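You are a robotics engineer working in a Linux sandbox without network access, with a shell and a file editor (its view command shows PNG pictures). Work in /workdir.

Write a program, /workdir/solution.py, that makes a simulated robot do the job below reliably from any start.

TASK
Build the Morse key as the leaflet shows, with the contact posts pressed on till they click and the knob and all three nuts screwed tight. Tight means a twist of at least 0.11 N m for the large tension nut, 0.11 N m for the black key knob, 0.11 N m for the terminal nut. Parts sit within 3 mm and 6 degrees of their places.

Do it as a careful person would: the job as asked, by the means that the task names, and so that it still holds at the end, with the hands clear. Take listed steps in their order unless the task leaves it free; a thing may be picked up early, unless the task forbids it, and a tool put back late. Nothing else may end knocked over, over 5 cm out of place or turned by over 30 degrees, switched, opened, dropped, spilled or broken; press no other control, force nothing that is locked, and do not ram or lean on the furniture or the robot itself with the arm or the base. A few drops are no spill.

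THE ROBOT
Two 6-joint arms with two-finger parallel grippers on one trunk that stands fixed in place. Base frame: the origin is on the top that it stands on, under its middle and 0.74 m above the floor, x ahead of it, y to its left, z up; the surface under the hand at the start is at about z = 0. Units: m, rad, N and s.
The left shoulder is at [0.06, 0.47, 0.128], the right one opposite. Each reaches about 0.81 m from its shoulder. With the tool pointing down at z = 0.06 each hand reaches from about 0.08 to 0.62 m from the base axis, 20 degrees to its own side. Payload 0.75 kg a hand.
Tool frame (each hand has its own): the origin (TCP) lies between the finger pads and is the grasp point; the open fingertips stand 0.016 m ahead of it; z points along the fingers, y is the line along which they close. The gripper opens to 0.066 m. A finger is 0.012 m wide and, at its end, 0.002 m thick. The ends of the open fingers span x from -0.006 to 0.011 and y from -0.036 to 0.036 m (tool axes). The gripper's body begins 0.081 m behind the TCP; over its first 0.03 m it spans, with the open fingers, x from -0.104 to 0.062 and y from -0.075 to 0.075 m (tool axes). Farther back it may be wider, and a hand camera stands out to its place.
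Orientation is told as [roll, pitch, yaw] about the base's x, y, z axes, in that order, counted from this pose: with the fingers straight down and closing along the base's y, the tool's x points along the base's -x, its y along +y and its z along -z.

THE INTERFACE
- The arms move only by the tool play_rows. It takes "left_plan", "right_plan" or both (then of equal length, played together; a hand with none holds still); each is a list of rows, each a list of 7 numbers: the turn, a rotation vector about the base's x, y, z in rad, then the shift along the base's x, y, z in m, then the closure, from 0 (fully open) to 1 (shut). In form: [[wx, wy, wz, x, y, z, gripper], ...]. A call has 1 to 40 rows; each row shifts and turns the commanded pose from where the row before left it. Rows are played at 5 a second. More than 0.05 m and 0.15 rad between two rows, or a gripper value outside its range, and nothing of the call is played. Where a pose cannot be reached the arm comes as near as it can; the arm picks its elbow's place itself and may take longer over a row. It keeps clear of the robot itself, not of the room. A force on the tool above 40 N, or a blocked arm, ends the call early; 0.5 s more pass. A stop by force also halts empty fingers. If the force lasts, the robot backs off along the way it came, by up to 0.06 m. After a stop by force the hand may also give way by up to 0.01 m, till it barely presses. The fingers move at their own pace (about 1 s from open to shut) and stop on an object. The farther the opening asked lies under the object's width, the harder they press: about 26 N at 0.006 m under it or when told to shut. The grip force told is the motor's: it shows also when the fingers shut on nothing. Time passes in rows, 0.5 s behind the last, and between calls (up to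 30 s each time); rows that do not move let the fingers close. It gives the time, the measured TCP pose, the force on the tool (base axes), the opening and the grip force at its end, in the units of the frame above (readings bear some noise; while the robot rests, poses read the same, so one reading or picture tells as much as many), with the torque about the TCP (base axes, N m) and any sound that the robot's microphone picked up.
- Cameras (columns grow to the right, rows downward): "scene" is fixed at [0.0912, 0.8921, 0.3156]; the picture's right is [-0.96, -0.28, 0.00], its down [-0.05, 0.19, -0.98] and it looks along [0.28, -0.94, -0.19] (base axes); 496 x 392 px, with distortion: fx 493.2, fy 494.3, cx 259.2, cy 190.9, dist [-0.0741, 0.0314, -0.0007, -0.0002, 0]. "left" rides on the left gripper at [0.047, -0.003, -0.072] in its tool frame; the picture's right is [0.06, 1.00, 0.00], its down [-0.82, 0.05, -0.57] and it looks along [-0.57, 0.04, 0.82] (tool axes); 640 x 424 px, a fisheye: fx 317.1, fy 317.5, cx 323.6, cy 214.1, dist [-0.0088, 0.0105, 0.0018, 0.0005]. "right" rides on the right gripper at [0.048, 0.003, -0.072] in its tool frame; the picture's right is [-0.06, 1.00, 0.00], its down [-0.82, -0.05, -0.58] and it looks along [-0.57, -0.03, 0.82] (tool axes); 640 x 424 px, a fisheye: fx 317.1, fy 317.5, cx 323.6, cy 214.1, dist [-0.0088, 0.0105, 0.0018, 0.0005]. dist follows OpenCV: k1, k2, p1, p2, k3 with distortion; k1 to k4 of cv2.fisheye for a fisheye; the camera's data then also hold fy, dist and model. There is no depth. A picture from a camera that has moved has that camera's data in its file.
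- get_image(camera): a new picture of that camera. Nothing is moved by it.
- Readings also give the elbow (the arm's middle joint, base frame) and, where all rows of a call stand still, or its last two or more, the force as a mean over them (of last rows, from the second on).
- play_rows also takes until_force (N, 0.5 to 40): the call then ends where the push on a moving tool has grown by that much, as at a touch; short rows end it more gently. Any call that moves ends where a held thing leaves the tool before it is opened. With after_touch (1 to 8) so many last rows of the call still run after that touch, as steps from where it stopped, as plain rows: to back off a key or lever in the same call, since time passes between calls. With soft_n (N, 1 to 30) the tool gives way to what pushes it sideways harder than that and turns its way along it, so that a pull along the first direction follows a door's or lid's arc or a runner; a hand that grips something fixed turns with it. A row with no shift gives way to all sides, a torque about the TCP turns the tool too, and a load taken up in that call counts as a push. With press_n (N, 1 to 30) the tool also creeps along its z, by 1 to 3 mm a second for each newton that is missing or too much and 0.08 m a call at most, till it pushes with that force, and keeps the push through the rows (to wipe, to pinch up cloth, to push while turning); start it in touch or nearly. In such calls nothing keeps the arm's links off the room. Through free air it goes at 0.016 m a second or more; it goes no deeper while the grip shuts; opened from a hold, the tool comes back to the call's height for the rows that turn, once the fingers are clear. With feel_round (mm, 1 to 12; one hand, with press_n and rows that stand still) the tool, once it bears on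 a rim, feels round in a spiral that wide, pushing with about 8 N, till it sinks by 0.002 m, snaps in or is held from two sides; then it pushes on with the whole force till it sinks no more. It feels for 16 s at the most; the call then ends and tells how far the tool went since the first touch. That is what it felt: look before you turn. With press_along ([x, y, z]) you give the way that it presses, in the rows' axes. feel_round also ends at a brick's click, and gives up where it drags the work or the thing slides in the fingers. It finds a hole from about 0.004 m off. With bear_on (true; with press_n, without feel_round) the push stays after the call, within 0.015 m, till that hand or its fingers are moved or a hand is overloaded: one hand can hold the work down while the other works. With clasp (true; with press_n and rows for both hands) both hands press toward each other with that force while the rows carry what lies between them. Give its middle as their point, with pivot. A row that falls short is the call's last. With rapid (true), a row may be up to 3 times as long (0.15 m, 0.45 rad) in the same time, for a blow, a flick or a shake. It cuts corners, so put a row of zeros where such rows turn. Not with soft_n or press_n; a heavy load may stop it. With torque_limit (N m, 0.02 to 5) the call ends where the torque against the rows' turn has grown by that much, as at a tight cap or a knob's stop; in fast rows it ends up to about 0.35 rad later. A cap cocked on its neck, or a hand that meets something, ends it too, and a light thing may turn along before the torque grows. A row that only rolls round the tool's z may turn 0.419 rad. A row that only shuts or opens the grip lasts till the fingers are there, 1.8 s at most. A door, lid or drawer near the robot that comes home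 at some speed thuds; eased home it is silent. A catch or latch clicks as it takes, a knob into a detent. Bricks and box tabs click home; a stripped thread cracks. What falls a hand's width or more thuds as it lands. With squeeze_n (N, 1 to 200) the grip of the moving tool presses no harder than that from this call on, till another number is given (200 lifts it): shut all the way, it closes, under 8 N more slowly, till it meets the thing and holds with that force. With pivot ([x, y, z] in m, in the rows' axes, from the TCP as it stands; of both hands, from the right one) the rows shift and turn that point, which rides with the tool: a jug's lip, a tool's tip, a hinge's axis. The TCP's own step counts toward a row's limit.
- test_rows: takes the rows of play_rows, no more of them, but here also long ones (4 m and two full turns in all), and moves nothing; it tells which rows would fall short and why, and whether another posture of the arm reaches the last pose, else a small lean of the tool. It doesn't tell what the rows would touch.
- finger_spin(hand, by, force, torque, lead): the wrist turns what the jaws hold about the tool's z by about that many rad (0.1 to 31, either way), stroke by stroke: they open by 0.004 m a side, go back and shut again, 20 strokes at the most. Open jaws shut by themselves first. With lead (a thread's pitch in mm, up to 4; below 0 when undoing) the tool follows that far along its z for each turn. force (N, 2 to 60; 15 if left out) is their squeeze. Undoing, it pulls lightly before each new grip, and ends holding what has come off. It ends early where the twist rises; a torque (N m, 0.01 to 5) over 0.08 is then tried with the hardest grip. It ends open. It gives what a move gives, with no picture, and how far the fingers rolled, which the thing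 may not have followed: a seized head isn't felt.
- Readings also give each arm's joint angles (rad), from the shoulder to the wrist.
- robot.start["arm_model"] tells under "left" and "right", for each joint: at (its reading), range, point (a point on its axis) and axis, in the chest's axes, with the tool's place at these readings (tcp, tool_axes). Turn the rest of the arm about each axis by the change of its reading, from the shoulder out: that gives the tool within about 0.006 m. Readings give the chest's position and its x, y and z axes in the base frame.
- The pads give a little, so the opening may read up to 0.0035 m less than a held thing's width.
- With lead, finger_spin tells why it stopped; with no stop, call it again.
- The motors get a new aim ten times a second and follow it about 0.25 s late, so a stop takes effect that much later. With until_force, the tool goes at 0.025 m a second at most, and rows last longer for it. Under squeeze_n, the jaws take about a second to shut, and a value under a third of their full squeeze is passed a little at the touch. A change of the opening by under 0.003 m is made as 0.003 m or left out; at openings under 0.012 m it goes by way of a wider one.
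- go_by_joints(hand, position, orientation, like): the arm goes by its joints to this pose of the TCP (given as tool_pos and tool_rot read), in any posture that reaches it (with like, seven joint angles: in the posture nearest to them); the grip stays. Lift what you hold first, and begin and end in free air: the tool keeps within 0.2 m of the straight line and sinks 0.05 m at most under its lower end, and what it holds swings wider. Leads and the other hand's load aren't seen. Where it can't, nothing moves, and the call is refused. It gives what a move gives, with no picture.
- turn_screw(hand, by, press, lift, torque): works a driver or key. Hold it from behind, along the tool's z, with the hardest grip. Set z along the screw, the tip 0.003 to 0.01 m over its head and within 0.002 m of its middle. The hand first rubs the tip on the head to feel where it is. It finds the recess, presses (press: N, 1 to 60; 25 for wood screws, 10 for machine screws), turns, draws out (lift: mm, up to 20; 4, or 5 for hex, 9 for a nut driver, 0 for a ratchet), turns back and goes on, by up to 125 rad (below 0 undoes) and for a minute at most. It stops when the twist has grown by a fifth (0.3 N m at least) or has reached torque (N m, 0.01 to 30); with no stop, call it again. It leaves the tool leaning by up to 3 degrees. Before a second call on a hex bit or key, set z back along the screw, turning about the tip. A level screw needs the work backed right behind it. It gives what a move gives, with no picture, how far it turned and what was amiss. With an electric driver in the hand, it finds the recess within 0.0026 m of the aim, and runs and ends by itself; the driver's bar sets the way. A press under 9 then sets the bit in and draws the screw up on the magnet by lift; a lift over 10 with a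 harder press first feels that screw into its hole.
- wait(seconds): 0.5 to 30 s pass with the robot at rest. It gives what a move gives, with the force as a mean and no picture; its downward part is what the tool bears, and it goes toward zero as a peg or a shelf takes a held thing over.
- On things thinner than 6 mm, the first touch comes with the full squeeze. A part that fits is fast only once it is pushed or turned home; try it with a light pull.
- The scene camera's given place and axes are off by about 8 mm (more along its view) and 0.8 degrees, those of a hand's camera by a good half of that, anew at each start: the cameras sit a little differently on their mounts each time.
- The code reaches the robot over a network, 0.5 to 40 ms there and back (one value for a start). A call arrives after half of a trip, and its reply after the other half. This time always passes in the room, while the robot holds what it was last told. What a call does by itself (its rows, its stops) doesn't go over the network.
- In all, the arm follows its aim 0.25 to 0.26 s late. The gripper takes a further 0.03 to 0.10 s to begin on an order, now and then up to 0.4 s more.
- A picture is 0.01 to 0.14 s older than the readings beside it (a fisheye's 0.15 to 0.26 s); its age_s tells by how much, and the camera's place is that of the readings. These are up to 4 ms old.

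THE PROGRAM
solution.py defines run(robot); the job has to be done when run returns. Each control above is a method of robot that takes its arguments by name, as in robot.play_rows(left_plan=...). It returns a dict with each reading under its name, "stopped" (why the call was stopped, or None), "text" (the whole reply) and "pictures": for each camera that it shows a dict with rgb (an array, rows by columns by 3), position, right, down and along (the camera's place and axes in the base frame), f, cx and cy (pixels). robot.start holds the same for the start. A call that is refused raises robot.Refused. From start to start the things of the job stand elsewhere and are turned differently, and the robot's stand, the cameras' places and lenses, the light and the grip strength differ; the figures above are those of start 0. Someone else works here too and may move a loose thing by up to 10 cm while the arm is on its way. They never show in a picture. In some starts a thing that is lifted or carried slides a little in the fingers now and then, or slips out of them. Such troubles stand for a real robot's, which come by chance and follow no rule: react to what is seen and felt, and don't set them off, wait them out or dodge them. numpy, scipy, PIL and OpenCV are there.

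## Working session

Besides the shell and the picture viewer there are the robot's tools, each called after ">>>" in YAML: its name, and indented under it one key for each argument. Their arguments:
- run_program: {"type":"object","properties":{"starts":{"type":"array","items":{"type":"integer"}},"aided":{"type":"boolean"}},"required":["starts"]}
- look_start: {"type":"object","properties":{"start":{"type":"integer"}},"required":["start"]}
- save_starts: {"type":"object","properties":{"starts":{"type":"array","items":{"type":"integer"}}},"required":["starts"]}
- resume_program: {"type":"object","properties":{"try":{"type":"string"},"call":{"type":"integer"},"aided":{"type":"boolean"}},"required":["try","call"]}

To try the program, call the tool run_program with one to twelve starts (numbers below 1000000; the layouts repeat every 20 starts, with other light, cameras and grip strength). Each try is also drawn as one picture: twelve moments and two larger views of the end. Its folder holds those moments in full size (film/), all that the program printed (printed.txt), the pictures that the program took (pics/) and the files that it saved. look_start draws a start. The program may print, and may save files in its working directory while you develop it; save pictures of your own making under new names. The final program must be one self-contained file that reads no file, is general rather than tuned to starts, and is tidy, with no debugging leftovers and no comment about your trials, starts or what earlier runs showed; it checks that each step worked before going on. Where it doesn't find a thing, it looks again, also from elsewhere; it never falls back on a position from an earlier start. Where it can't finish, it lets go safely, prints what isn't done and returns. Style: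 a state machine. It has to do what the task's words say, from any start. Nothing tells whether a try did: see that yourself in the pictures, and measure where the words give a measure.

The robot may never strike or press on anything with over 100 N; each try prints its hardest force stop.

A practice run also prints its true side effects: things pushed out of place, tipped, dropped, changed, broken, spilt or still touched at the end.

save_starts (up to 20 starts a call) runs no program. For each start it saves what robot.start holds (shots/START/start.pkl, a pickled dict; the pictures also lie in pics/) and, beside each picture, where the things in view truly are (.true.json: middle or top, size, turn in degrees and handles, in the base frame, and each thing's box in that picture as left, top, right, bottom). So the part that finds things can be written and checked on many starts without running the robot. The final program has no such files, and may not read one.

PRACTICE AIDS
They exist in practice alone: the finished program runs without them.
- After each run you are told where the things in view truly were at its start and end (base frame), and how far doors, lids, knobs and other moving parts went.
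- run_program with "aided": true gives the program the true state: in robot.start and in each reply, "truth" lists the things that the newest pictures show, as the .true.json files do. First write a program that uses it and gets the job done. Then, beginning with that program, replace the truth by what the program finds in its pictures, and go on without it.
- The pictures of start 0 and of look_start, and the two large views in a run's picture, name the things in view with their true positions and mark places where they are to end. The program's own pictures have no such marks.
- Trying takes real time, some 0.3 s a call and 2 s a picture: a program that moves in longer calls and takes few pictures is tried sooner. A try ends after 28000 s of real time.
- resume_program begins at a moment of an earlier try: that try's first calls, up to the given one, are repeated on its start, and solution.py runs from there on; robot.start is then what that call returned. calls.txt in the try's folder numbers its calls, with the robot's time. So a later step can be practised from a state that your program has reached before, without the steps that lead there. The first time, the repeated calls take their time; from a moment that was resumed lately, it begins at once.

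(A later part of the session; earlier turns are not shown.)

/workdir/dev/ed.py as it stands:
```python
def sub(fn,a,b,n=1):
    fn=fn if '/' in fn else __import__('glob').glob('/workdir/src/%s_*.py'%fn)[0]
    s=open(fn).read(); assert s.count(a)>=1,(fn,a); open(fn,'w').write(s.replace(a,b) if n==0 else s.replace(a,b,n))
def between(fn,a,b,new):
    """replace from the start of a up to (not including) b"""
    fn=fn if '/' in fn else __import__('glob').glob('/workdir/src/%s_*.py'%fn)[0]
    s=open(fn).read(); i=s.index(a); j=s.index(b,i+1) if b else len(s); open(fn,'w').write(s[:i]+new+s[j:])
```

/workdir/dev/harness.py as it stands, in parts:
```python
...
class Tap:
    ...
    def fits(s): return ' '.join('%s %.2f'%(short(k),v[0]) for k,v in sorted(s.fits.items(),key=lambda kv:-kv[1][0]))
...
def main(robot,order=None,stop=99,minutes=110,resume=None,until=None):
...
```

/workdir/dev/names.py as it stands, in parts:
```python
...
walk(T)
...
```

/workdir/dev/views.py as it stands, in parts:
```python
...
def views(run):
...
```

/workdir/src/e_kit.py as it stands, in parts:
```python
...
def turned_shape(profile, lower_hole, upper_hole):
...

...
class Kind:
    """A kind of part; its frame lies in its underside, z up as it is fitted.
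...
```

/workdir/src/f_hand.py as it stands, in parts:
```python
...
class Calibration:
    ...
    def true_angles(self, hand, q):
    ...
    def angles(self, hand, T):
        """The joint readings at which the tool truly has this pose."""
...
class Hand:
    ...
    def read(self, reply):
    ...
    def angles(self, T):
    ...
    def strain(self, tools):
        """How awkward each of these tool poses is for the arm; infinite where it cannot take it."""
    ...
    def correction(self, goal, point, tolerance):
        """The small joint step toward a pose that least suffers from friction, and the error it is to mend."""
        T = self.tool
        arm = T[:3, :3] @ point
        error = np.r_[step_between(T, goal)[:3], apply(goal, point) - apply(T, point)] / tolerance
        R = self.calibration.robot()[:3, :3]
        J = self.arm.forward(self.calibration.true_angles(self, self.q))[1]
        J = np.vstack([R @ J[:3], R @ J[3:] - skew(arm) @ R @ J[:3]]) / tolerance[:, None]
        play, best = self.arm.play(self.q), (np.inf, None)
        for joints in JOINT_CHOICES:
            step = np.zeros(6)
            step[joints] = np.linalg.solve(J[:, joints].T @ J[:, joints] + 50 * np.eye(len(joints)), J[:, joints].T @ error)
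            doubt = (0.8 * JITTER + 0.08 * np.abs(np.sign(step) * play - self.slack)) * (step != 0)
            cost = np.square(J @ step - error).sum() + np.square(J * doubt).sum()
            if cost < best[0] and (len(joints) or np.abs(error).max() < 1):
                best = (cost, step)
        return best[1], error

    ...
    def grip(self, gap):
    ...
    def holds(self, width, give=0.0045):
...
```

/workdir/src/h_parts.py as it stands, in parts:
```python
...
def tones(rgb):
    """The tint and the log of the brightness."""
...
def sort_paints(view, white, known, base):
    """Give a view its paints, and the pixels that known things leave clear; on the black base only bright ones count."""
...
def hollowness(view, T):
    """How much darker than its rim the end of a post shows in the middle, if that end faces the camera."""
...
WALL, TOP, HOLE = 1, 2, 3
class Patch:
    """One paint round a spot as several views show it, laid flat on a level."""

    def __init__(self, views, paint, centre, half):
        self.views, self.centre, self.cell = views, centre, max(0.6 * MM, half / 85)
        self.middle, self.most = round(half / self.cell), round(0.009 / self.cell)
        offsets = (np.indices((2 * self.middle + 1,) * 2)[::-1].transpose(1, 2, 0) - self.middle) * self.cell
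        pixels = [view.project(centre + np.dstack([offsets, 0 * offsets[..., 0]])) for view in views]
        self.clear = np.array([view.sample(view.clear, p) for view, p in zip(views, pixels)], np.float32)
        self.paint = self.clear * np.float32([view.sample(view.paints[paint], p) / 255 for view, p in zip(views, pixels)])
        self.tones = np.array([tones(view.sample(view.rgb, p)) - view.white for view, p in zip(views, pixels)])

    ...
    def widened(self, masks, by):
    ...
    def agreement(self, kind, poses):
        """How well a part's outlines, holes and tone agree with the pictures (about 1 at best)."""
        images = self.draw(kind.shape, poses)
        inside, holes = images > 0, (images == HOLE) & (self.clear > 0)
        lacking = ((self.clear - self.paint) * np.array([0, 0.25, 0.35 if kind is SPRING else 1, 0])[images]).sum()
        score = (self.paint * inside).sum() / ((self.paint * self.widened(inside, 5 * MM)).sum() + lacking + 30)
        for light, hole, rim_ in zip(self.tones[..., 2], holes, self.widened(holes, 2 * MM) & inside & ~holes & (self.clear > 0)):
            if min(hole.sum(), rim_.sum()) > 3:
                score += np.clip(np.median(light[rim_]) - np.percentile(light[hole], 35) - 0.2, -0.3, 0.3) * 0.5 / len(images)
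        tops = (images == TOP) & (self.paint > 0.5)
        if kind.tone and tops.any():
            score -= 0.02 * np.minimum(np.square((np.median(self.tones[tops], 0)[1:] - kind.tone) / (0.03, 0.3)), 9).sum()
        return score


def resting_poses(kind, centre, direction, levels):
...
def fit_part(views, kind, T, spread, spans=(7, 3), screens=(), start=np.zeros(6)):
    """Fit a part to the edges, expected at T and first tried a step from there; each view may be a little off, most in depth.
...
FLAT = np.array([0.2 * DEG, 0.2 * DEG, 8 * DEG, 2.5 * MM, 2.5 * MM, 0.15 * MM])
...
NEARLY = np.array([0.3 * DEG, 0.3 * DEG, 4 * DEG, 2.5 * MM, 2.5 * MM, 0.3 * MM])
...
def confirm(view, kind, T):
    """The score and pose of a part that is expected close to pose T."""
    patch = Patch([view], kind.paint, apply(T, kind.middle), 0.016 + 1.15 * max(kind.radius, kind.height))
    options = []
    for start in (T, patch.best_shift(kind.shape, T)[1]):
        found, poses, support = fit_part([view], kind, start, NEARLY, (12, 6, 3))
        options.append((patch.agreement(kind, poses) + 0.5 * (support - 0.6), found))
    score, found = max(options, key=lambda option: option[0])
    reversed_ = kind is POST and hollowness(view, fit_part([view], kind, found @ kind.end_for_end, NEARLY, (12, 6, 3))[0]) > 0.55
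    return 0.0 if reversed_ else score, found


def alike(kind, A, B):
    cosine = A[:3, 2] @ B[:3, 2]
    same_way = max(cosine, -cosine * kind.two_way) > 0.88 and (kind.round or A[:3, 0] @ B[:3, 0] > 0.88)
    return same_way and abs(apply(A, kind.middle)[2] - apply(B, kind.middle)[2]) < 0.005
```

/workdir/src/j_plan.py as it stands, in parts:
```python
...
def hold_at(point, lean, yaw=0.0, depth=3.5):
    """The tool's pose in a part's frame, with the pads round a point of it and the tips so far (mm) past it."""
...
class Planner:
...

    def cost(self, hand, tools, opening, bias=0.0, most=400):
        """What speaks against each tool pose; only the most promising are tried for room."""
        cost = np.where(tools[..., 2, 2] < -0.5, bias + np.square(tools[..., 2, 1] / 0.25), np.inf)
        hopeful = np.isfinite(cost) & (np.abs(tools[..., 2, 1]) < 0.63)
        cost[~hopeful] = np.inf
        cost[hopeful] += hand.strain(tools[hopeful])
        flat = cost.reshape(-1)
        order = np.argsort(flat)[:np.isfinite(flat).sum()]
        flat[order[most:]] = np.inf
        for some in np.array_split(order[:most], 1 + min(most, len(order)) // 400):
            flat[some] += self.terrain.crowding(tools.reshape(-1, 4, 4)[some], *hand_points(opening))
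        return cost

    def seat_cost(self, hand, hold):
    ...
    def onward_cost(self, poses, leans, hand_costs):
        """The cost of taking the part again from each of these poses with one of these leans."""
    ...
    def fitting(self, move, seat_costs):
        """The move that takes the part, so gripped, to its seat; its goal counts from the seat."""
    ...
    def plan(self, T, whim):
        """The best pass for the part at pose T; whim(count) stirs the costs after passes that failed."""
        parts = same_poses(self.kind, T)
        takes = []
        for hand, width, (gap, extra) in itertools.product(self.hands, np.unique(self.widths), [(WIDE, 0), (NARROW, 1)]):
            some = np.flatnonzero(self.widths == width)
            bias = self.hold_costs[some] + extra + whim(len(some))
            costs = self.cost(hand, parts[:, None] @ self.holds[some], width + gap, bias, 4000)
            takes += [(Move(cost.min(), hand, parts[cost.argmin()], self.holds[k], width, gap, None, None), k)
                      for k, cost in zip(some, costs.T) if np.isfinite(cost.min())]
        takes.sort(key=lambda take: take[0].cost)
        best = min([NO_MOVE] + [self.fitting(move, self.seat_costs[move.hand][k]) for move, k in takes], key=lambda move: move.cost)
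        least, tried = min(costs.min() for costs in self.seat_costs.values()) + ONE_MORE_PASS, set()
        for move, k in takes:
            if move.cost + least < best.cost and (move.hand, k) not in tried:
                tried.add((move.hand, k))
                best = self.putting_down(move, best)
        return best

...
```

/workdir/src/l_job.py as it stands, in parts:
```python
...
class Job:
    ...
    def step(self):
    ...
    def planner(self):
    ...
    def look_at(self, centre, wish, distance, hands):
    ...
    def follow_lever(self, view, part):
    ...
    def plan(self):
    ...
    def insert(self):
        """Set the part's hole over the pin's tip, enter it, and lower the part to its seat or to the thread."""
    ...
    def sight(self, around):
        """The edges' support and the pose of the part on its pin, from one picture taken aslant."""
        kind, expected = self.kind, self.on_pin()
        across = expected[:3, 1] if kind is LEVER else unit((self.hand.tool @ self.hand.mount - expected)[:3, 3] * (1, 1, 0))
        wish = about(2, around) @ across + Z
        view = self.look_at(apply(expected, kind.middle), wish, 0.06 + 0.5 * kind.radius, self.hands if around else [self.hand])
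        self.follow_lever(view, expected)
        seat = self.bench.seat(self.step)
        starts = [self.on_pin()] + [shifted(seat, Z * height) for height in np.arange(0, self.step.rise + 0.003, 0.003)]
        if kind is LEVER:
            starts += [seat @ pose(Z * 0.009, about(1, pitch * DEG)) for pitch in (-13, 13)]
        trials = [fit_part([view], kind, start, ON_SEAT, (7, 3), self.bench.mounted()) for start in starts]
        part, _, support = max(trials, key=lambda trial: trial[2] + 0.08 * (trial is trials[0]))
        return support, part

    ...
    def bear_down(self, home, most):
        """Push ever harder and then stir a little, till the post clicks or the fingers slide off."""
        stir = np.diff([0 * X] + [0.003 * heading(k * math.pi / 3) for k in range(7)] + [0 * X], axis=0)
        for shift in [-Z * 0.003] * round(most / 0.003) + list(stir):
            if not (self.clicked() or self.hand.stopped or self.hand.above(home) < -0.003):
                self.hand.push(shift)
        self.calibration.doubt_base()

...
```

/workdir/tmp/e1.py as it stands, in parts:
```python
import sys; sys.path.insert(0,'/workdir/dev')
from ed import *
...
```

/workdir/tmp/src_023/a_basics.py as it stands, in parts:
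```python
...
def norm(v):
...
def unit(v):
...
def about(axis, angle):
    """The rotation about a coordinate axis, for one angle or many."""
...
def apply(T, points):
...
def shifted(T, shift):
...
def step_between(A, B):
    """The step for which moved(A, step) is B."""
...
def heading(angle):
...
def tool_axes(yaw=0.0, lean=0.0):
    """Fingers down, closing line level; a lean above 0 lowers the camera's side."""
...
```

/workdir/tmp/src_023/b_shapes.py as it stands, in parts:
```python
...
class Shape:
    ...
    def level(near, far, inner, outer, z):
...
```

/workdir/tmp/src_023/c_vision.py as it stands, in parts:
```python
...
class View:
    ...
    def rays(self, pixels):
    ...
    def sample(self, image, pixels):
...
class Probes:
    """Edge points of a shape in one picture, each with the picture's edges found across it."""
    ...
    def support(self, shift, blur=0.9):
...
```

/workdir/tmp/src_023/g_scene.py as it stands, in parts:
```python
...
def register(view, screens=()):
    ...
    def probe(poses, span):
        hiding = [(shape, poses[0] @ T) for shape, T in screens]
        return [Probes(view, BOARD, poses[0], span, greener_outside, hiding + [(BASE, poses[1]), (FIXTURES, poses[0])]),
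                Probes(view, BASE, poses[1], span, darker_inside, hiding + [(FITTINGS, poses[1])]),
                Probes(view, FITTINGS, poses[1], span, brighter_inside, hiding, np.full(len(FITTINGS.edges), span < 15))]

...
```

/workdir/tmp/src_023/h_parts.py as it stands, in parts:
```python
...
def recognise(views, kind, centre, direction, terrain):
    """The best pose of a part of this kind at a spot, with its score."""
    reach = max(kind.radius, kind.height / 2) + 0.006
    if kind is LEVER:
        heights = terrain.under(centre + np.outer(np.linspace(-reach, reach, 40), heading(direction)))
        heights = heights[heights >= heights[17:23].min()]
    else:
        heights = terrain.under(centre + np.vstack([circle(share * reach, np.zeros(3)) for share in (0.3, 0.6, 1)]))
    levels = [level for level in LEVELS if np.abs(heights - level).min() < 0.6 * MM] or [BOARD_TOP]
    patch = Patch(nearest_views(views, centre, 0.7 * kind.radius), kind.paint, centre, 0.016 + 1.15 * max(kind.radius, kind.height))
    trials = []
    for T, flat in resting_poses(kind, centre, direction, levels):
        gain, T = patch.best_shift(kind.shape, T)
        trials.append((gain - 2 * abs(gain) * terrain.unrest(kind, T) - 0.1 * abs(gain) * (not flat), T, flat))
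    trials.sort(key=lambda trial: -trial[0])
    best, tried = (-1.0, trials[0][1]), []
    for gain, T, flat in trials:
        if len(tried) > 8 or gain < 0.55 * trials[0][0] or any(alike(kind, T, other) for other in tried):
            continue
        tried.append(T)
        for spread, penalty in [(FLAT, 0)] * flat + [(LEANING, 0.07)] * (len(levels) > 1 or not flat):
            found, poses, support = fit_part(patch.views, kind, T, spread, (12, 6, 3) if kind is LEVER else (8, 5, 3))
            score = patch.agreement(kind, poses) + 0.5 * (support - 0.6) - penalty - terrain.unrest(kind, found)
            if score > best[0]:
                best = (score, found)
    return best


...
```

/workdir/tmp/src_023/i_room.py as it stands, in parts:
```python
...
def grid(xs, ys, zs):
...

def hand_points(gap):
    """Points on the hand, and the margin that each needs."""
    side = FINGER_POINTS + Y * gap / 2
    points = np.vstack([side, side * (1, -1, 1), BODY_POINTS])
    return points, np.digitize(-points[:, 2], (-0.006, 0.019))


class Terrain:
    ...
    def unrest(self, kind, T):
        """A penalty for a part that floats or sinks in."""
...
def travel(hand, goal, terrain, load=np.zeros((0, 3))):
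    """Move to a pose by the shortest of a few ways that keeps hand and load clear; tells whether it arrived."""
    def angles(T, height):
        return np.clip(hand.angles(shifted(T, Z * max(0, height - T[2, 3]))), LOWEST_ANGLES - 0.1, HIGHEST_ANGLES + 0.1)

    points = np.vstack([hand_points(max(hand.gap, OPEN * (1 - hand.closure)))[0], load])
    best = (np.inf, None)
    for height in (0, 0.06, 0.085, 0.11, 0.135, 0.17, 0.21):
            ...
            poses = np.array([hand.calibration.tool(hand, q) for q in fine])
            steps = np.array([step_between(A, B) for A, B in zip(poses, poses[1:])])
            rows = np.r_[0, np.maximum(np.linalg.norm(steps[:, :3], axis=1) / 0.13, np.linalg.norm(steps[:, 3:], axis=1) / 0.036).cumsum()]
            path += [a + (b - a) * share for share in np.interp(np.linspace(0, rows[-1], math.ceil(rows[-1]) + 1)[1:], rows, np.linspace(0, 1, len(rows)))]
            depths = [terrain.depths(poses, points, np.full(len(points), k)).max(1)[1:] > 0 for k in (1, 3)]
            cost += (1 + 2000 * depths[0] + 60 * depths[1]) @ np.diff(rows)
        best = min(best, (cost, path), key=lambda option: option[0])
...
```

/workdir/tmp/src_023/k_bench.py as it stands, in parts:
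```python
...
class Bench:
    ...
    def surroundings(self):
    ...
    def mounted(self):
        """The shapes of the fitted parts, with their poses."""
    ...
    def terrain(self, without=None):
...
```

```bash
cd /workdir && awk 'length>125 {print FILENAME":"FNR": "length}' src/*.py | wc -l; awk 'length>125 {print FILENAME":"FNR": "$0}' src/*.py
```

```text
22
src/e_kit.py:100: KNOB = Kind("black key knob", turned_shape([(7.1, 0), (7.1, 11), (13.75, 13.8), (13.75, 22.8), (9.9, 26.7), (1, 28.3)], 3, 0),
src/f_hand.py:14:     """The places of robot and base in the board's frame, and each arm's joint offsets, bending, fingertip and local error."""
src/f_hand.py:178:         possible = ((q > LOWEST_ANGLES) & (q < HIGHEST_ANGLES)).all(-1) & (self.calibration.true_angles(self, q)[..., 2] > 0.49)
src/g_scene.py:39:     expected, tool, base = H @ calibration.cover @ H.T, calibration.tool(hand, view.q), calibration.numbers[BASE_PLACE].copy()
src/h_parts.py:146:         gain = sum(cv2.matchTemplate(np.dstack([paint, paint - clear]), np.float32([[0, 0], [1, 0.25], [1, 1], [1, 0]])[image], cv2.TM_CCORR)
src/h_parts.py:161:         for light, hole, rim_ in zip(self.tones[..., 2], holes, self.widened(holes, 2 * MM) & inside & ~holes & (self.clear > 0)):
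src/h_parts.py:163:                 score += np.clip(np.median(light[rim_]) - np.percentile(light[hole], 35) - 0.2, -0.3, 0.3) * 0.5 / len(images)
src/h_parts.py:187:     """Fit a part to the edges, expected at T and first tried a step from there; each view may be a little off, most in depth.
src/h_parts.py:222:     patch = Patch(nearest_views(views, centre, 0.7 * kind.radius), kind.paint, centre, 0.016 + 1.15 * max(kind.radius, kind.height))
src/h_parts.py:232:             yield patch.agreement(kind, poses) + 0.5 * (support - 0.6) - penalty - terrain.unrest(kind, found), found, spread is FLAT
src/h_parts.py:254:     reversed_ = kind is POST and hollowness(view, fit_part([view], kind, found @ kind.end_for_end, NEARLY, (12, 6, 3))[0]) > 0.55
src/i_room.py:92:         stops = [hand.q, angles(hand.tool, height) if height > hand.tool[2, 3] else hand.q, angles(goal, height), angles(goal, 0)]
src/i_room.py:100:             rows = np.r_[0, np.maximum(np.linalg.norm(steps[:, :3], axis=1) / 0.13, np.linalg.norm(steps[:, 3:], axis=1) / 0.036).cumsum()]
src/i_room.py:101:             path += [a + (b - a) * share for share in np.interp(np.linspace(0, rows[-1], math.ceil(rows[-1]) + 1)[1:], rows, np.linspace(0, 1, len(rows)))]
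src/j_plan.py:57:         self.seat_costs = {hand: np.array([self.seat_cost(hand, hold) if abs(lean) <= kind.most_lean + 1e-6 else np.full(len(self.seats), np.inf)
src/j_plan.py:81:         poses = shifted(turns, places[:, None] - turns[:, :3, :3] @ self.kind.middle * (1, 1, 0) + Z * (BOARD_TOP - lowest)[:, None]).reshape(-1, 4, 4)
src/j_plan.py:89:         again = np.array([hold_at(self.kind.middle * (1, 1, 0) + Z * self.kind.heights[0], lean, yaw) for lean, yaw in leans])
src/j_plan.py:98:         costs += ONE_MORE_PASS + self.onward_cost(poses, [(0, k * math.pi / 4) for k in range(0, 8, 1 if kind.round else 4)], fitting)
src/j_plan.py:135:         best = min([NO_MOVE] + [self.fitting(move, self.seat_costs[move.hand][k]) for move, k in takes], key=lambda move: move.cost)
src/k_bench.py:22:         fits = {kind: recognise(views, kind, self.centre, self.direction, terrain) for kind in kinds if kind.paint == self.paint}
src/k_bench.py:153:         scores = np.array([[s.fits.get(kind, (LEAST_SCORE,))[0] for s in self.spots] for kind in kinds]).reshape(len(kinds), -1)
src/l_job.py:325:         view = self.look_at(apply(expected, kind.middle), wish, 0.06 + 0.5 * kind.radius, self.hands if around else [self.hand])
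```

```bash
cd /workdir && awk 'length>120 && length<=125 {print FILENAME":"FNR": "$0}' src/*.py
```

```text
src/b_shapes.py:21:         self.faces, self.normals, self.spots = [*np.stack([low, low_next, high_next, high], 1), low, high], normals, spots
src/e_kit.py:76:     def __init__(self, name, shape, paint, width, heights, most_lean=18, round_=True, two_way=False, tone=None, rests=()):
src/e_kit.py:103: LEVER_WITH_PLATE = Kind("lever with plate", Shape(LEVER.shape.solids + lathe([(20, 9.8), (20, 14.1)], (LEVER_STUD, 0, 0))),
src/f_hand.py:144:             count = math.ceil(max(norm(step[:3]) / (ROW_ROLL if rolling else ROW_TURN), norm(step[3:]) / ROW_SHIFT, 1e-9))
src/f_hand.py:194:             step[joints] = np.linalg.solve(J[:, joints].T @ J[:, joints] + 50 * np.eye(len(joints)), J[:, joints].T @ error)
src/f_hand.py:241:         """Go straight down to a pose, rolling to and fro by sway; while the tool is held up, aim up to push beyond it."""
src/g_scene.py:23:         along, across = np.abs(x * math.cos(angle) + y * math.sin(angle)), np.abs(y * math.cos(angle) - x * math.sin(angle))
src/g_scene.py:52:                 Probes(view, FITTINGS, poses[1], span, brighter_inside, hiding, np.full(len(FITTINGS.edges), span < 15))]
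src/h_parts.py:53:     """Give a view its paints, and the pixels that known things leave clear; on the black base only bright ones count."""
src/h_parts.py:65:     probe = lambda poses, span: [Probes(view, LEAFLET, local, span, greener_outside) for view, local in zip(views, poses)]
src/h_parts.py:92:     return [views[k] for k, least in zip(np.argsort(worth)[::-1], (0, 0.02, 0.62, 0.62)) if worth[k] >= least * max(worth)]
src/h_parts.py:116:         self.paint = self.clear * np.float32([view.sample(view.paints[paint], p) / 255 for view, p in zip(views, pixels)])
src/h_parts.py:127:                 cast = (eye + rays * (self.centre[2] - eye[2]) / rays[:, 2:] - self.centre)[:, :2] / self.cell + self.middle
src/h_parts.py:166:             score -= 0.02 * np.minimum(np.square((np.median(self.tones[tops], 0)[1:] - kind.tone) / (0.03, 0.3)), 9).sum()
src/h_parts.py:243:     return max(ends, key=lambda fit: fit[0] + 0.2 * np.clip(max(hollowness(view, fit[1]) for view in patch.views), 0, 1))[:2]
src/i_room.py:23: BODY_POINTS = np.vstack([grid((-32, -2, 28), np.linspace(-75, 75, 9), (-76, -110)), grid((45, 67), (-16, 0, 16), (-70, -95)),
src/i_room.py:24:                          grid(np.linspace(-110, -50, 5), (-24, -8, 8, 24), -100), grid(-110, (-24, 0, 24), (-125, -150)),
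src/j_plan.py:50:     """Chooses one pass for a part: onto its seat, or to a free spot, standing or lying, from where it gets on better."""
src/j_plan.py:75:         return self.cost(hand, tools, self.kind.width + NARROW, hand.strain(shifted(tools, Z * (self.rise + 0.004))) / 2)
src/j_plan.py:121:                     best = move._replace(cost=costs.min(), goal=shifted(poses[costs.argmin()], Z * drop), purpose=purpose)
src/j_plan.py:128:         for hand, width, (gap, extra) in itertools.product(self.hands, np.unique(self.widths), [(WIDE, 0), (NARROW, 1)]):
src/j_plan.py:175:     turns = np.array([about(2, yaw) @ about(0, side * DEG) @ tool_axes(0, lean * DEG) for yaw in np.arange(18) * math.pi / 9
src/k_bench.py:87:         sort_paints(view, view.hand.white, self.surroundings() + [(FITTINGS, base), (MARKINGS, base)] + self.mounted(), base)
src/l_job.py:112:         """Bring the hand that reaches a point best upright over it, with its last joint at the roomiest of these rolls."""
src/l_job.py:211:             views.append(self.look_at(spot.centre, way * across + 1.1 * Z, distance, [self.hand] if views else self.hands))
src/l_job.py:220:         self.move = self.planner().plan(self.spot.pose, lambda count: self.random.exponential(0.7 * self.setbacks, count))
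src/l_job.py:253:         arrived = hand.holds(move.width) and travel(hand, over, self.bench.terrain(), apply(self.held, self.kind.points))
src/l_job.py:323:         across = expected[:3, 1] if kind is LEVER else unit((self.hand.tool @ self.hand.mount - expected)[:3, 3] * (1, 1, 0))
src/l_job.py:437:         """One short stroke with a fresh grip. The twist reads unsteadily, so the second highest reading is what counts."""
```

```bash
cd /workdir && cp -r src tmp/src_before_wrap && cat > tmp/e2.py <<'E'
import sys; sys.path.insert(0,'/workdir/dev')
from ed import *
sub('b','''        self.faces, self.normals, self.spots = [*np.stack([low, low_next, high_next, high], 1), low, high], normals, spots
''','''        self.faces = [*np.stack([low, low_next, high_next, high], 1), low, high]
        self.normals, self.spots = normals, spots
''')
sub('e','''most_lean=18, round_=True, two_way=False, tone=None, rests=()):''','''most_lean=18,
                 round_=True, two_way=False, tone=None, rests=()):''')
sub('e','''KNOB = Kind("black key knob", turned_shape([(7.1, 0), (7.1, 11), (13.75, 13.8), (13.75, 22.8), (9.9, 26.7), (1, 28.3)], 3, 0),
''','''KNOB = Kind("black key knob",
            turned_shape([(7.1, 0), (7.1, 11), (13.75, 13.8), (13.75, 22.8), (9.9, 26.7), (1, 28.3)], 3, 0),
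''')
sub('e','''LEVER_WITH_PLATE = Kind("lever with plate", Shape(''','''LEVER_WITH_PLATE = Kind("lever with plate",
                        Shape(''')
sub('f','''"""The places of robot and base in the board's frame, and each arm's joint offsets, bending, fingertip and local error."""''',
 '''"""The places of robot and base on the board, and each arm's joint offsets, bending, fingertip and local error."""''')
sub('f','''            count = math.ceil(max(norm(step[:3]) / (ROW_ROLL if rolling else ROW_TURN), norm(step[3:]) / ROW_SHIFT, 1e-9))
''','''            most_turn = ROW_ROLL if rolling else ROW_TURN
            count = math.ceil(max(norm(step[:3]) / most_turn, norm(step[3:]) / ROW_SHIFT, 1e-9))
''')
sub('f','''        possible = ((q > LOWEST_ANGLES) & (q < HIGHEST_ANGLES)).all(-1) & (self.calibration.true_angles(self, q)[..., 2] > 0.49)
''','''        bent = self.calibration.true_angles(self, q)[..., 2] > LOWEST_ANGLES[2]
        possible = bent & ((q > LOWEST_ANGLES) & (q < HIGHEST_ANGLES)).all(-1)
''')
sub('f','''            step = np.zeros(6)
            step[joints] = np.linalg.solve(J[:, joints].T @ J[:, joints] + 50 * np.eye(len(joints)), J[:, joints].T @ error)
''','''            step, effects = np.zeros(6), J[:, joints].T
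            step[joints] = np.linalg.solve(effects @ effects.T + 50 * np.eye(len(joints)), effects @ error)
''')
sub('f','''"""Go straight down to a pose, rolling to and fro by sway; while the tool is held up, aim up to push beyond it."""''',
 '''"""Go straight down to a pose, rolling to and fro by sway; if the tool is held up, aim up to push deeper."""''')
sub('g','''        along, across = np.abs(x * math.cos(angle) + y * math.sin(angle)), np.abs(y * math.cos(angle) - x * math.sin(angle))
''','''        along = np.abs(x * math.cos(angle) + y * math.sin(angle))
        across = np.abs(y * math.cos(angle) - x * math.sin(angle))
''')
sub('g','''    expected, tool, base = H @ calibration.cover @ H.T, calibration.tool(hand, view.q), calibration.numbers[BASE_PLACE].copy()
''','''    expected = H @ calibration.cover @ H.T
    tool, base = calibration.tool(hand, view.q), calibration.numbers[BASE_PLACE].copy()
''')
sub('g','''for shape, T in screens]
        return [Probes(view, BOARD''','''for shape, T in screens]
        pins = np.full(len(FITTINGS.edges), span < 15)
        return [Probes(view, BOARD''')
sub('g','''hiding, np.full(len(FITTINGS.edges), span < 15))]''','''hiding, pins)]''')
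sub('h','''"""Give a view its paints, and the pixels that known things leave clear; on the black base only bright ones count."""''',
 '''"""Give a view its paints, and the pixels that known things leave clear (on the black base, the bright ones)."""''')
sub('h','''[Probes(view, LEAFLET, local, span, greener_outside) for view, local in zip(views, poses)]''','''[Probes(view, LEAFLET, local, span, greener_outside)
                                 for view, local in zip(views, poses)]''')
sub('h','''    return [views[k] for k, least in zip(np.argsort(worth)[::-1], (0, 0.02, 0.62, 0.62)) if worth[k] >= least * max(worth)]
''','''    ranked = zip(np.argsort(worth)[::-1], (0, 0.02, 0.62, 0.62))
    return [views[k] for k, least in ranked if worth[k] >= least * max(worth)]
''')
sub('h','''self.clear * np.float32([view.sample(view.paints[paint], p) / 255 for view, p in zip(views, pixels)])''','''self.clear * np.float32([view.sample(view.paints[paint], p) / 255
                                              for view, p in zip(views, pixels)])''')
sub('h','''                cast = (eye + rays * (self.centre[2] - eye[2]) / rays[:, 2:] - self.centre)[:, :2] / self.cell + self.middle
''','''                cast = eye + rays * (self.centre[2] - eye[2]) / rays[:, 2:]
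                cast = (cast - self.centre)[:, :2] / self.cell + self.middle
''')
sub('h','''        gain = sum(cv2.matchTemplate(np.dstack([paint, paint - clear]), np.float32([[0, 0], [1, 0.25], [1, 1], [1, 0]])[image], cv2.TM_CCORR)
''','''        weights = np.float32([[0, 0], [1, 0.25], [1, 1], [1, 0]])
        gain = sum(cv2.matchTemplate(np.dstack([paint, paint - clear]), weights[image], cv2.TM_CCORR)
''')
between('h','''        for light, hole, rim_ in zip(''','''        return score

''','''        mouths = self.widened(holes, 2 * MM) & inside & ~holes & (self.clear > 0)
        for light, hole, mouth in zip(self.tones[..., 2], holes, mouths):
            if min(hole.sum(), mouth.sum()) > 3:
                darker = np.median(light[mouth]) - np.percentile(light[hole], 35)
                score += np.clip(darker - 0.2, -0.3, 0.3) * 0.5 / len(images)
        tops = (images == TOP) & (self.paint > 0.5)
        if kind.tone and tops.any():
            off_tone = (np.median(self.tones[tops], 0)[1:] - kind.tone) / (0.03, 0.3)
            score -= 0.02 * np.minimum(np.square(off_tone), 9).sum()
''')
sub('h','''"""Fit a part to the edges, expected at T and first tried a step from there; each view may be a little off, most in depth.

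    Returns the''','''"""Fit a part to the edges, expected at T and first tried a step from there.

    Each view may be a little off, most in depth. Returns the''')
sub('h','''    def __init__(self, views, paint, centre, half):
''','''    def __init__(self, views, kind, centre):
        half = 0.016 + 1.15 * max(kind.radius, kind.height)
''')
sub('h','view.sample(view.paints[paint], p)','view.sample(view.paints[kind.paint], p)')
sub('h','"""One paint round a spot as several views show it, laid flat on a level."""','"""A part\'s paint round a spot as several views show it, laid flat on a level."""')
sub('h','kind.paint, centre, 0.016 + 1.15 * max(kind.radius, kind.height))','kind, centre)')
sub('h','Patch([view], kind.paint, apply(T, kind.middle), 0.016 + 1.15 * max(kind.radius, kind.height))','Patch([view], kind, apply(T, kind.middle))')
sub('h','''            yield patch.agreement(kind, poses) + 0.5 * (support - 0.6) - penalty - terrain.unrest(kind, found), found, spread is FLAT
''','''            score = patch.agreement(kind, poses) + 0.5 * (support - 0.6) - penalty - terrain.unrest(kind, found)
            yield score, found, spread is FLAT
''')
sub('h','''    return max(ends, key=lambda fit: fit[0] + 0.2 * np.clip(max(hollowness(view, fit[1]) for view in patch.views), 0, 1))[:2]
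''','''    hollow = lambda T: np.clip(max(hollowness(view, T) for view in patch.views), 0, 1)
    return max(ends, key=lambda fit: fit[0] + 0.2 * hollow(fit[1]))[:2]
''')
between('h','''    reversed_ = kind is POST''','''

def alike''','''    if kind is POST and hollowness(view, fit_part([view], kind, found @ kind.end_for_end, NEARLY, (12, 6, 3))[0]) > 0.55:
        score = 0.0
    return score, found
''')
sub('h','''    if kind is POST and hollowness(view, fit_part([view], kind, found @ kind.end_for_end, NEARLY, (12, 6, 3))[0]) > 0.55:
        score = 0.0
''','''    if kind is POST:
        other_way = fit_part([view], kind, found @ kind.end_for_end, NEARLY, (12, 6, 3))[0]
        score *= hollowness(view, other_way) < 0.55
''')
between('i','BODY_POINTS = ','\n\ndef hand_points','''BODY_POINTS = np.vstack([grid((-32, -2, 28), np.linspace(-75, 75, 9), (-76, -110)),
                         grid((45, 67), (-16, 0, 16), (-70, -95)),
                         grid(np.linspace(-110, -50, 5), (-24, -8, 8, 24), -100),
                         grid(-110, (-24, 0, 24), (-125, -150)),
                         grid((-45, 45), (-45, 0, 45), (-150, -200, -250))])
''')
sub('i','''        stops = [hand.q, angles(hand.tool, height) if height > hand.tool[2, 3] else hand.q, angles(goal, height), angles(goal, 0)]
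''','''        risen = angles(hand.tool, height) if height > hand.tool[2, 3] else hand.q
        stops = [hand.q, risen, angles(goal, height), angles(goal, 0)]
''')
between('i','''            steps = np.array([step_between(A, B)''','''            depths = [''','''            steps = np.array([step_between(A, B) for A, B in zip(poses, poses[1:])])
            rows = np.r_[0, (np.linalg.norm(steps.reshape(-1, 2, 3), axis=2) / (0.13, 0.036)).max(1).cumsum()]
            shares = np.interp(np.linspace(0, rows[-1], math.ceil(rows[-1]) + 1)[1:], rows, np.linspace(0, 1, len(rows)))
            path += [a + (b - a) * share for share in shares]
''')
sub('i','''            shares = np.interp(np.linspace(0, rows[-1], math.ceil(rows[-1]) + 1)[1:], rows, np.linspace(0, 1, len(rows)))
            path += [a + (b - a) * share for share in shares]
''','''            evenly = np.linspace(0, rows[-1], math.ceil(rows[-1]) + 1)[1:]
            path += [a + (b - a) * share for share in np.interp(evenly, rows, np.linspace(0, 1, len(rows)))]
''')
sub('j','''"""Chooses one pass for a part: onto its seat, or to a free spot, standing or lying, from where it gets on better."""''',
 '''"""Chooses one pass for a part: onto its seat, or to a free spot, standing or lying, to be taken again."""''')
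between('j','''        self.seat_costs = {hand''','''
    def cost(''','''        upright, barred = np.abs(self.leans) <= kind.most_lean + 1e-6, np.full(len(self.seats), np.inf)
        self.seat_costs = {hand: np.array([self.seat_cost(hand, hold) if fit else barred
                                           for hold, fit in zip(self.holds, upright)]) for hand in hands}
''')
sub('j','''        return self.cost(hand, tools, self.kind.width + NARROW, hand.strain(shifted(tools, Z * (self.rise + 0.004))) / 2)
''','''        over_pin = shifted(tools, Z * (self.rise + 0.004))
        return self.cost(hand, tools, self.kind.width + NARROW, hand.strain(over_pin) / 2)
''')
sub('j','''        poses = shifted(turns, places[:, None] - turns[:, :3, :3] @ self.kind.middle * (1, 1, 0) + Z * (BOARD_TOP - lowest)[:, None]).reshape(-1, 4, 4)
''','''        resting = Z * (BOARD_TOP - lowest)[:, None] - turns[:, :3, :3] @ self.kind.middle * (1, 1, 0)
        poses = shifted(turns, places[:, None] + resting).reshape(-1, 4, 4)
''')
sub('j','''        again = np.array([hold_at(self.kind.middle * (1, 1, 0) + Z * self.kind.heights[0], lean, yaw) for lean, yaw in leans])
''','''        again = np.array([hold_at(Z * self.kind.heights[0], lean, yaw) for lean, yaw in leans])
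''')
sub('j','''        costs += ONE_MORE_PASS + self.onward_cost(poses, [(0, k * math.pi / 4) for k in range(0, 8, 1 if kind.round else 4)], fitting)
''','''        upright = [(0, k * math.pi / 4) for k in range(0, 8, 1 if kind.round else 4)]
        costs += ONE_MORE_PASS + self.onward_cost(poses, upright, fitting)
''')
sub('j','''                    best = move._replace(cost=costs.min(), goal=shifted(poses[costs.argmin()], Z * drop), purpose=purpose)
''','''                    goal = shifted(poses[costs.argmin()], Z * drop)
                    best = move._replace(cost=costs.min(), goal=goal, purpose=purpose)
''')
sub('j','''        takes = []
        for hand, width, (gap, extra) in itertools.product(self.hands, np.unique(self.widths), [(WIDE, 0), (NARROW, 1)]):
''','''        takes, gaps = [], [(WIDE, 0), (NARROW, 1)]
        for hand, width, (gap, extra) in itertools.product(self.hands, np.unique(self.widths), gaps):
''')
sub('j','''        best = min([NO_MOVE] + [self.fitting(move, self.seat_costs[move.hand][k]) for move, k in takes], key=lambda move: move.cost)
''','''        direct = [self.fitting(move, self.seat_costs[move.hand][k]) for move, k in takes]
        best = min([NO_MOVE] + direct, key=lambda move: move.cost)
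''')
sub('j','''tool_axes(0, lean * DEG) for yaw in np.arange(18) * math.pi / 9
                      for side in (0, -20, 20) for lean''','''tool_axes(0, lean * DEG)
                      for yaw in np.arange(18) * math.pi / 9
                      for side in (0, -20, 20) for lean''')
sub('k','''for kind in kinds if kind.paint == self.paint}''','''
                for kind in kinds if kind.paint == self.paint}''')
sub('k','terrain) \n','terrain)\n')
sub('k','''        scores = np.array([[s.fits.get(kind, (LEAST_SCORE,))[0] for s in self.spots] for kind in kinds]).reshape(len(kinds), -1)
''','''        scores = np.array([[spot.fits.get(kind, (LEAST_SCORE,))[0] for spot in self.spots] for kind in kinds])
''')
sub('k','''        sort_paints(view, view.hand.white, self.surroundings() + [(FITTINGS, base), (MARKINGS, base)] + self.mounted(), base)
''','''        known = self.surroundings() + [(FITTINGS, base), (MARKINGS, base)] + self.mounted()
        sort_paints(view, view.hand.white, known, base)
''')
sub('l','''"""Bring the hand that reaches a point best upright over it, with its last joint at the roomiest of these rolls."""''',
 '''"""Bring the hand that reaches a point best upright over it, its last joint at the roomiest of these rolls."""''')
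sub('l','''            views.append(self.look_at(spot.centre, way * across + 1.1 * Z, distance, [self.hand] if views else self.hands))
''','''            hands = [self.hand] if views else self.hands
            views.append(self.look_at(spot.centre, way * across + 1.1 * Z, distance, hands))
''')
sub('l','''        self.move = self.planner().plan(self.spot.pose, lambda count: self.random.exponential(0.7 * self.setbacks, count))
''','''        whim = lambda count: self.random.exponential(0.7 * self.setbacks, count)
        self.move = self.planner().plan(self.spot.pose, whim)
''')
sub('l','''        arrived = hand.holds(move.width) and travel(hand, over, self.bench.terrain(), apply(self.held, self.kind.points))
''','''        load = apply(self.held, self.kind.points)
        arrived = hand.holds(move.width) and travel(hand, over, self.bench.terrain(), load)
''')
between('l','''        across = expected[:3, 1] if kind is LEVER''','''        self.follow_lever(view, expected)''','''        toward_camera = unit((self.hand.tool @ self.hand.mount - expected)[:3, 3] * (1, 1, 0))
        wish = about(2, around) @ (expected[:3, 1] if kind is LEVER else toward_camera) + Z
        hands = self.hands if around else [self.hand]
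        view = self.look_at(apply(expected, kind.middle), wish, 0.06 + 0.5 * kind.radius, hands)
''')
sub('l','''"""One short stroke with a fresh grip. The twist reads unsteadily, so the second highest reading is what counts."""''',
 '''"""One short stroke with a fresh grip. The twist reads unsteadily, so its second highest reading counts."""''')
sub('l','''        stir = np.diff([0 * X] + [0.003 * heading(k * math.pi / 3) for k in range(7)] + [0 * X], axis=0)
''','''        stir = np.diff([0 * X] + [0.003 * heading(k * math.pi / 3) for k in range(7)] + [0 * X], axis=0)
''')
E
python tmp/e2.py && awk 'length>120 {print FILENAME":"FNR": "$0}' src/*.py; python dev/names.py; grep -n "Patch(" dev/*.py src/*.py | cut -c1-160; sed -n '/^def fit_part/,/^    centred/p' src/h_parts.py
cat > dev/build.py <<'E'
import glob
head='''"""Builds the Morse key from its loose parts, in the order of the leaflet.

The hand cameras do all the finding: models of the board, the base and the parts are fitted to the edges in their
pictures, which also tells where the hands truly are. A state machine (Job) then takes one part after the other,
turns it upright if need be, puts it on its pin, presses or screws it home, and looks whether that has worked.
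"""

'''
parts=[open(f).read().strip('\n') for f in sorted(glob.glob('/workdir/src/*.py'))]
open('/workdir/built.py','w').write(head+'\n\n\n'.join(parts)+'\n')
E
python dev/build.py && python -c "
import built; print(len(open('built.py').read().split('\n')))"
```

```text
src/h_parts.py:198:     Each view may be a little off, most in depth. Returns the part's pose, its pose for each view, and the edges' support.
unused run
never set CORNER
never set SIZE
src/h_parts.py:231:    patch = Patch(nearest_views(views, centre, 0.7 * kind.radius), kind, centre)
src/h_parts.py:259:    patch = Patch([view], kind, apply(T, kind.middle))
def fit_part(views, kind, T, spread, spans=(7, 3), screens=(), start=np.zeros(6)):
    """Fit a part to the edges, expected at T and first tried a step from there.

    Each view may be a little off, most in depth. Returns the part's pose, its pose for each view, and the edges' support.
    """
    centred, back = T @ pose(kind.middle), pose(-kind.middle)
2206
```

```bash
cd /workdir && python - <<'E'
import sys; sys.path.insert(0,'dev')
from ed import *
sub('h','''    Each view may be a little off, most in depth. Returns the part's pose, its pose for each view, and the edges' support.
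''','''    Each view may be a little off, most in depth.
    Returns the part's pose, its pose for each view, and the edges' support.
''')
E
cat > solution.py <<'E'
import sys; sys.path.insert(0,'/workdir/dev')
from harness import *
def run(robot):
    main(robot)
E
head -20 dev/replay.py; time python dev/replay.py 023_start26 2>&1 | tail -20
```

```text
"""replay.py run...: LOCATE+SURVEY from a log's pictures, then the plans for all steps."""
import sys; sys.path.insert(0,'/workdir/dev')
from calls import *
class Replay:
    class Refused(Exception): pass
    def __init__(s,run,first=0):
        s.run,s.L=run,log(run); s.P=pics(s.L,first,99999); s.start=dict(s.L[0]['r']); s.truth=[]
        s.start['pictures']={c:dict(p,rgb=np.zeros((424,640,3),np.uint8)) for c,p in s.start['pictures'].items()}
    def play_rows(s,**kw): return dict([s.L[m]['r'] for m in range(s.P[0],-1,-1) if s.L[m]['name']!='get_image'][0],stopped=None)
    def get_image(s,camera):
        n=s.P.pop(0); side,p=picture(s.run,s.L,n); assert side==camera; s.truth+=s.L[n]['r'].get('truth',[]); return dict(pictures={side:p},text='')
def surveyed(run):
    R=Replay(run); job=Job(R)
    while job.state is not State.CHOOSE: job.advance()
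    kit=[np.array([*t['centre'][:2],0]) for t in R.truth if 'board' in t['name']][0]
    return job,[dict(t,centre=np.array(t['centre'])-kit) for t in R.truth if t['name'] in [k.name for k in KINDS]]
def plans(job,TR,show=5):
    b=job.bench; found=b.assign([s.kind for s in STEPS]); n=0
    for s in b.spots:
        if s not in found: print('   extra',short(s.kind),'%.2f'%s.fits[s.kind][0],f(s.centre*1e3,0))
023_start26 13 spots 1 robot [-312 69]
   post   [150 67] t90 Llay 35.6(0,-9>0E)@94,120 Rstand 10.3(0,-42>48)@0,90 Rfit 0.3(0,6>6) 
   nut    [-159 153] t90 Llay 18.3(0,-11>-12)@-50,86 Rstand 9.9(0,-42>48)@-112,120 Rfit 0.0(0,0>0) 
   passes 19
real	0m23.170s
user	0m23.047s
sys	0m0.101s
```

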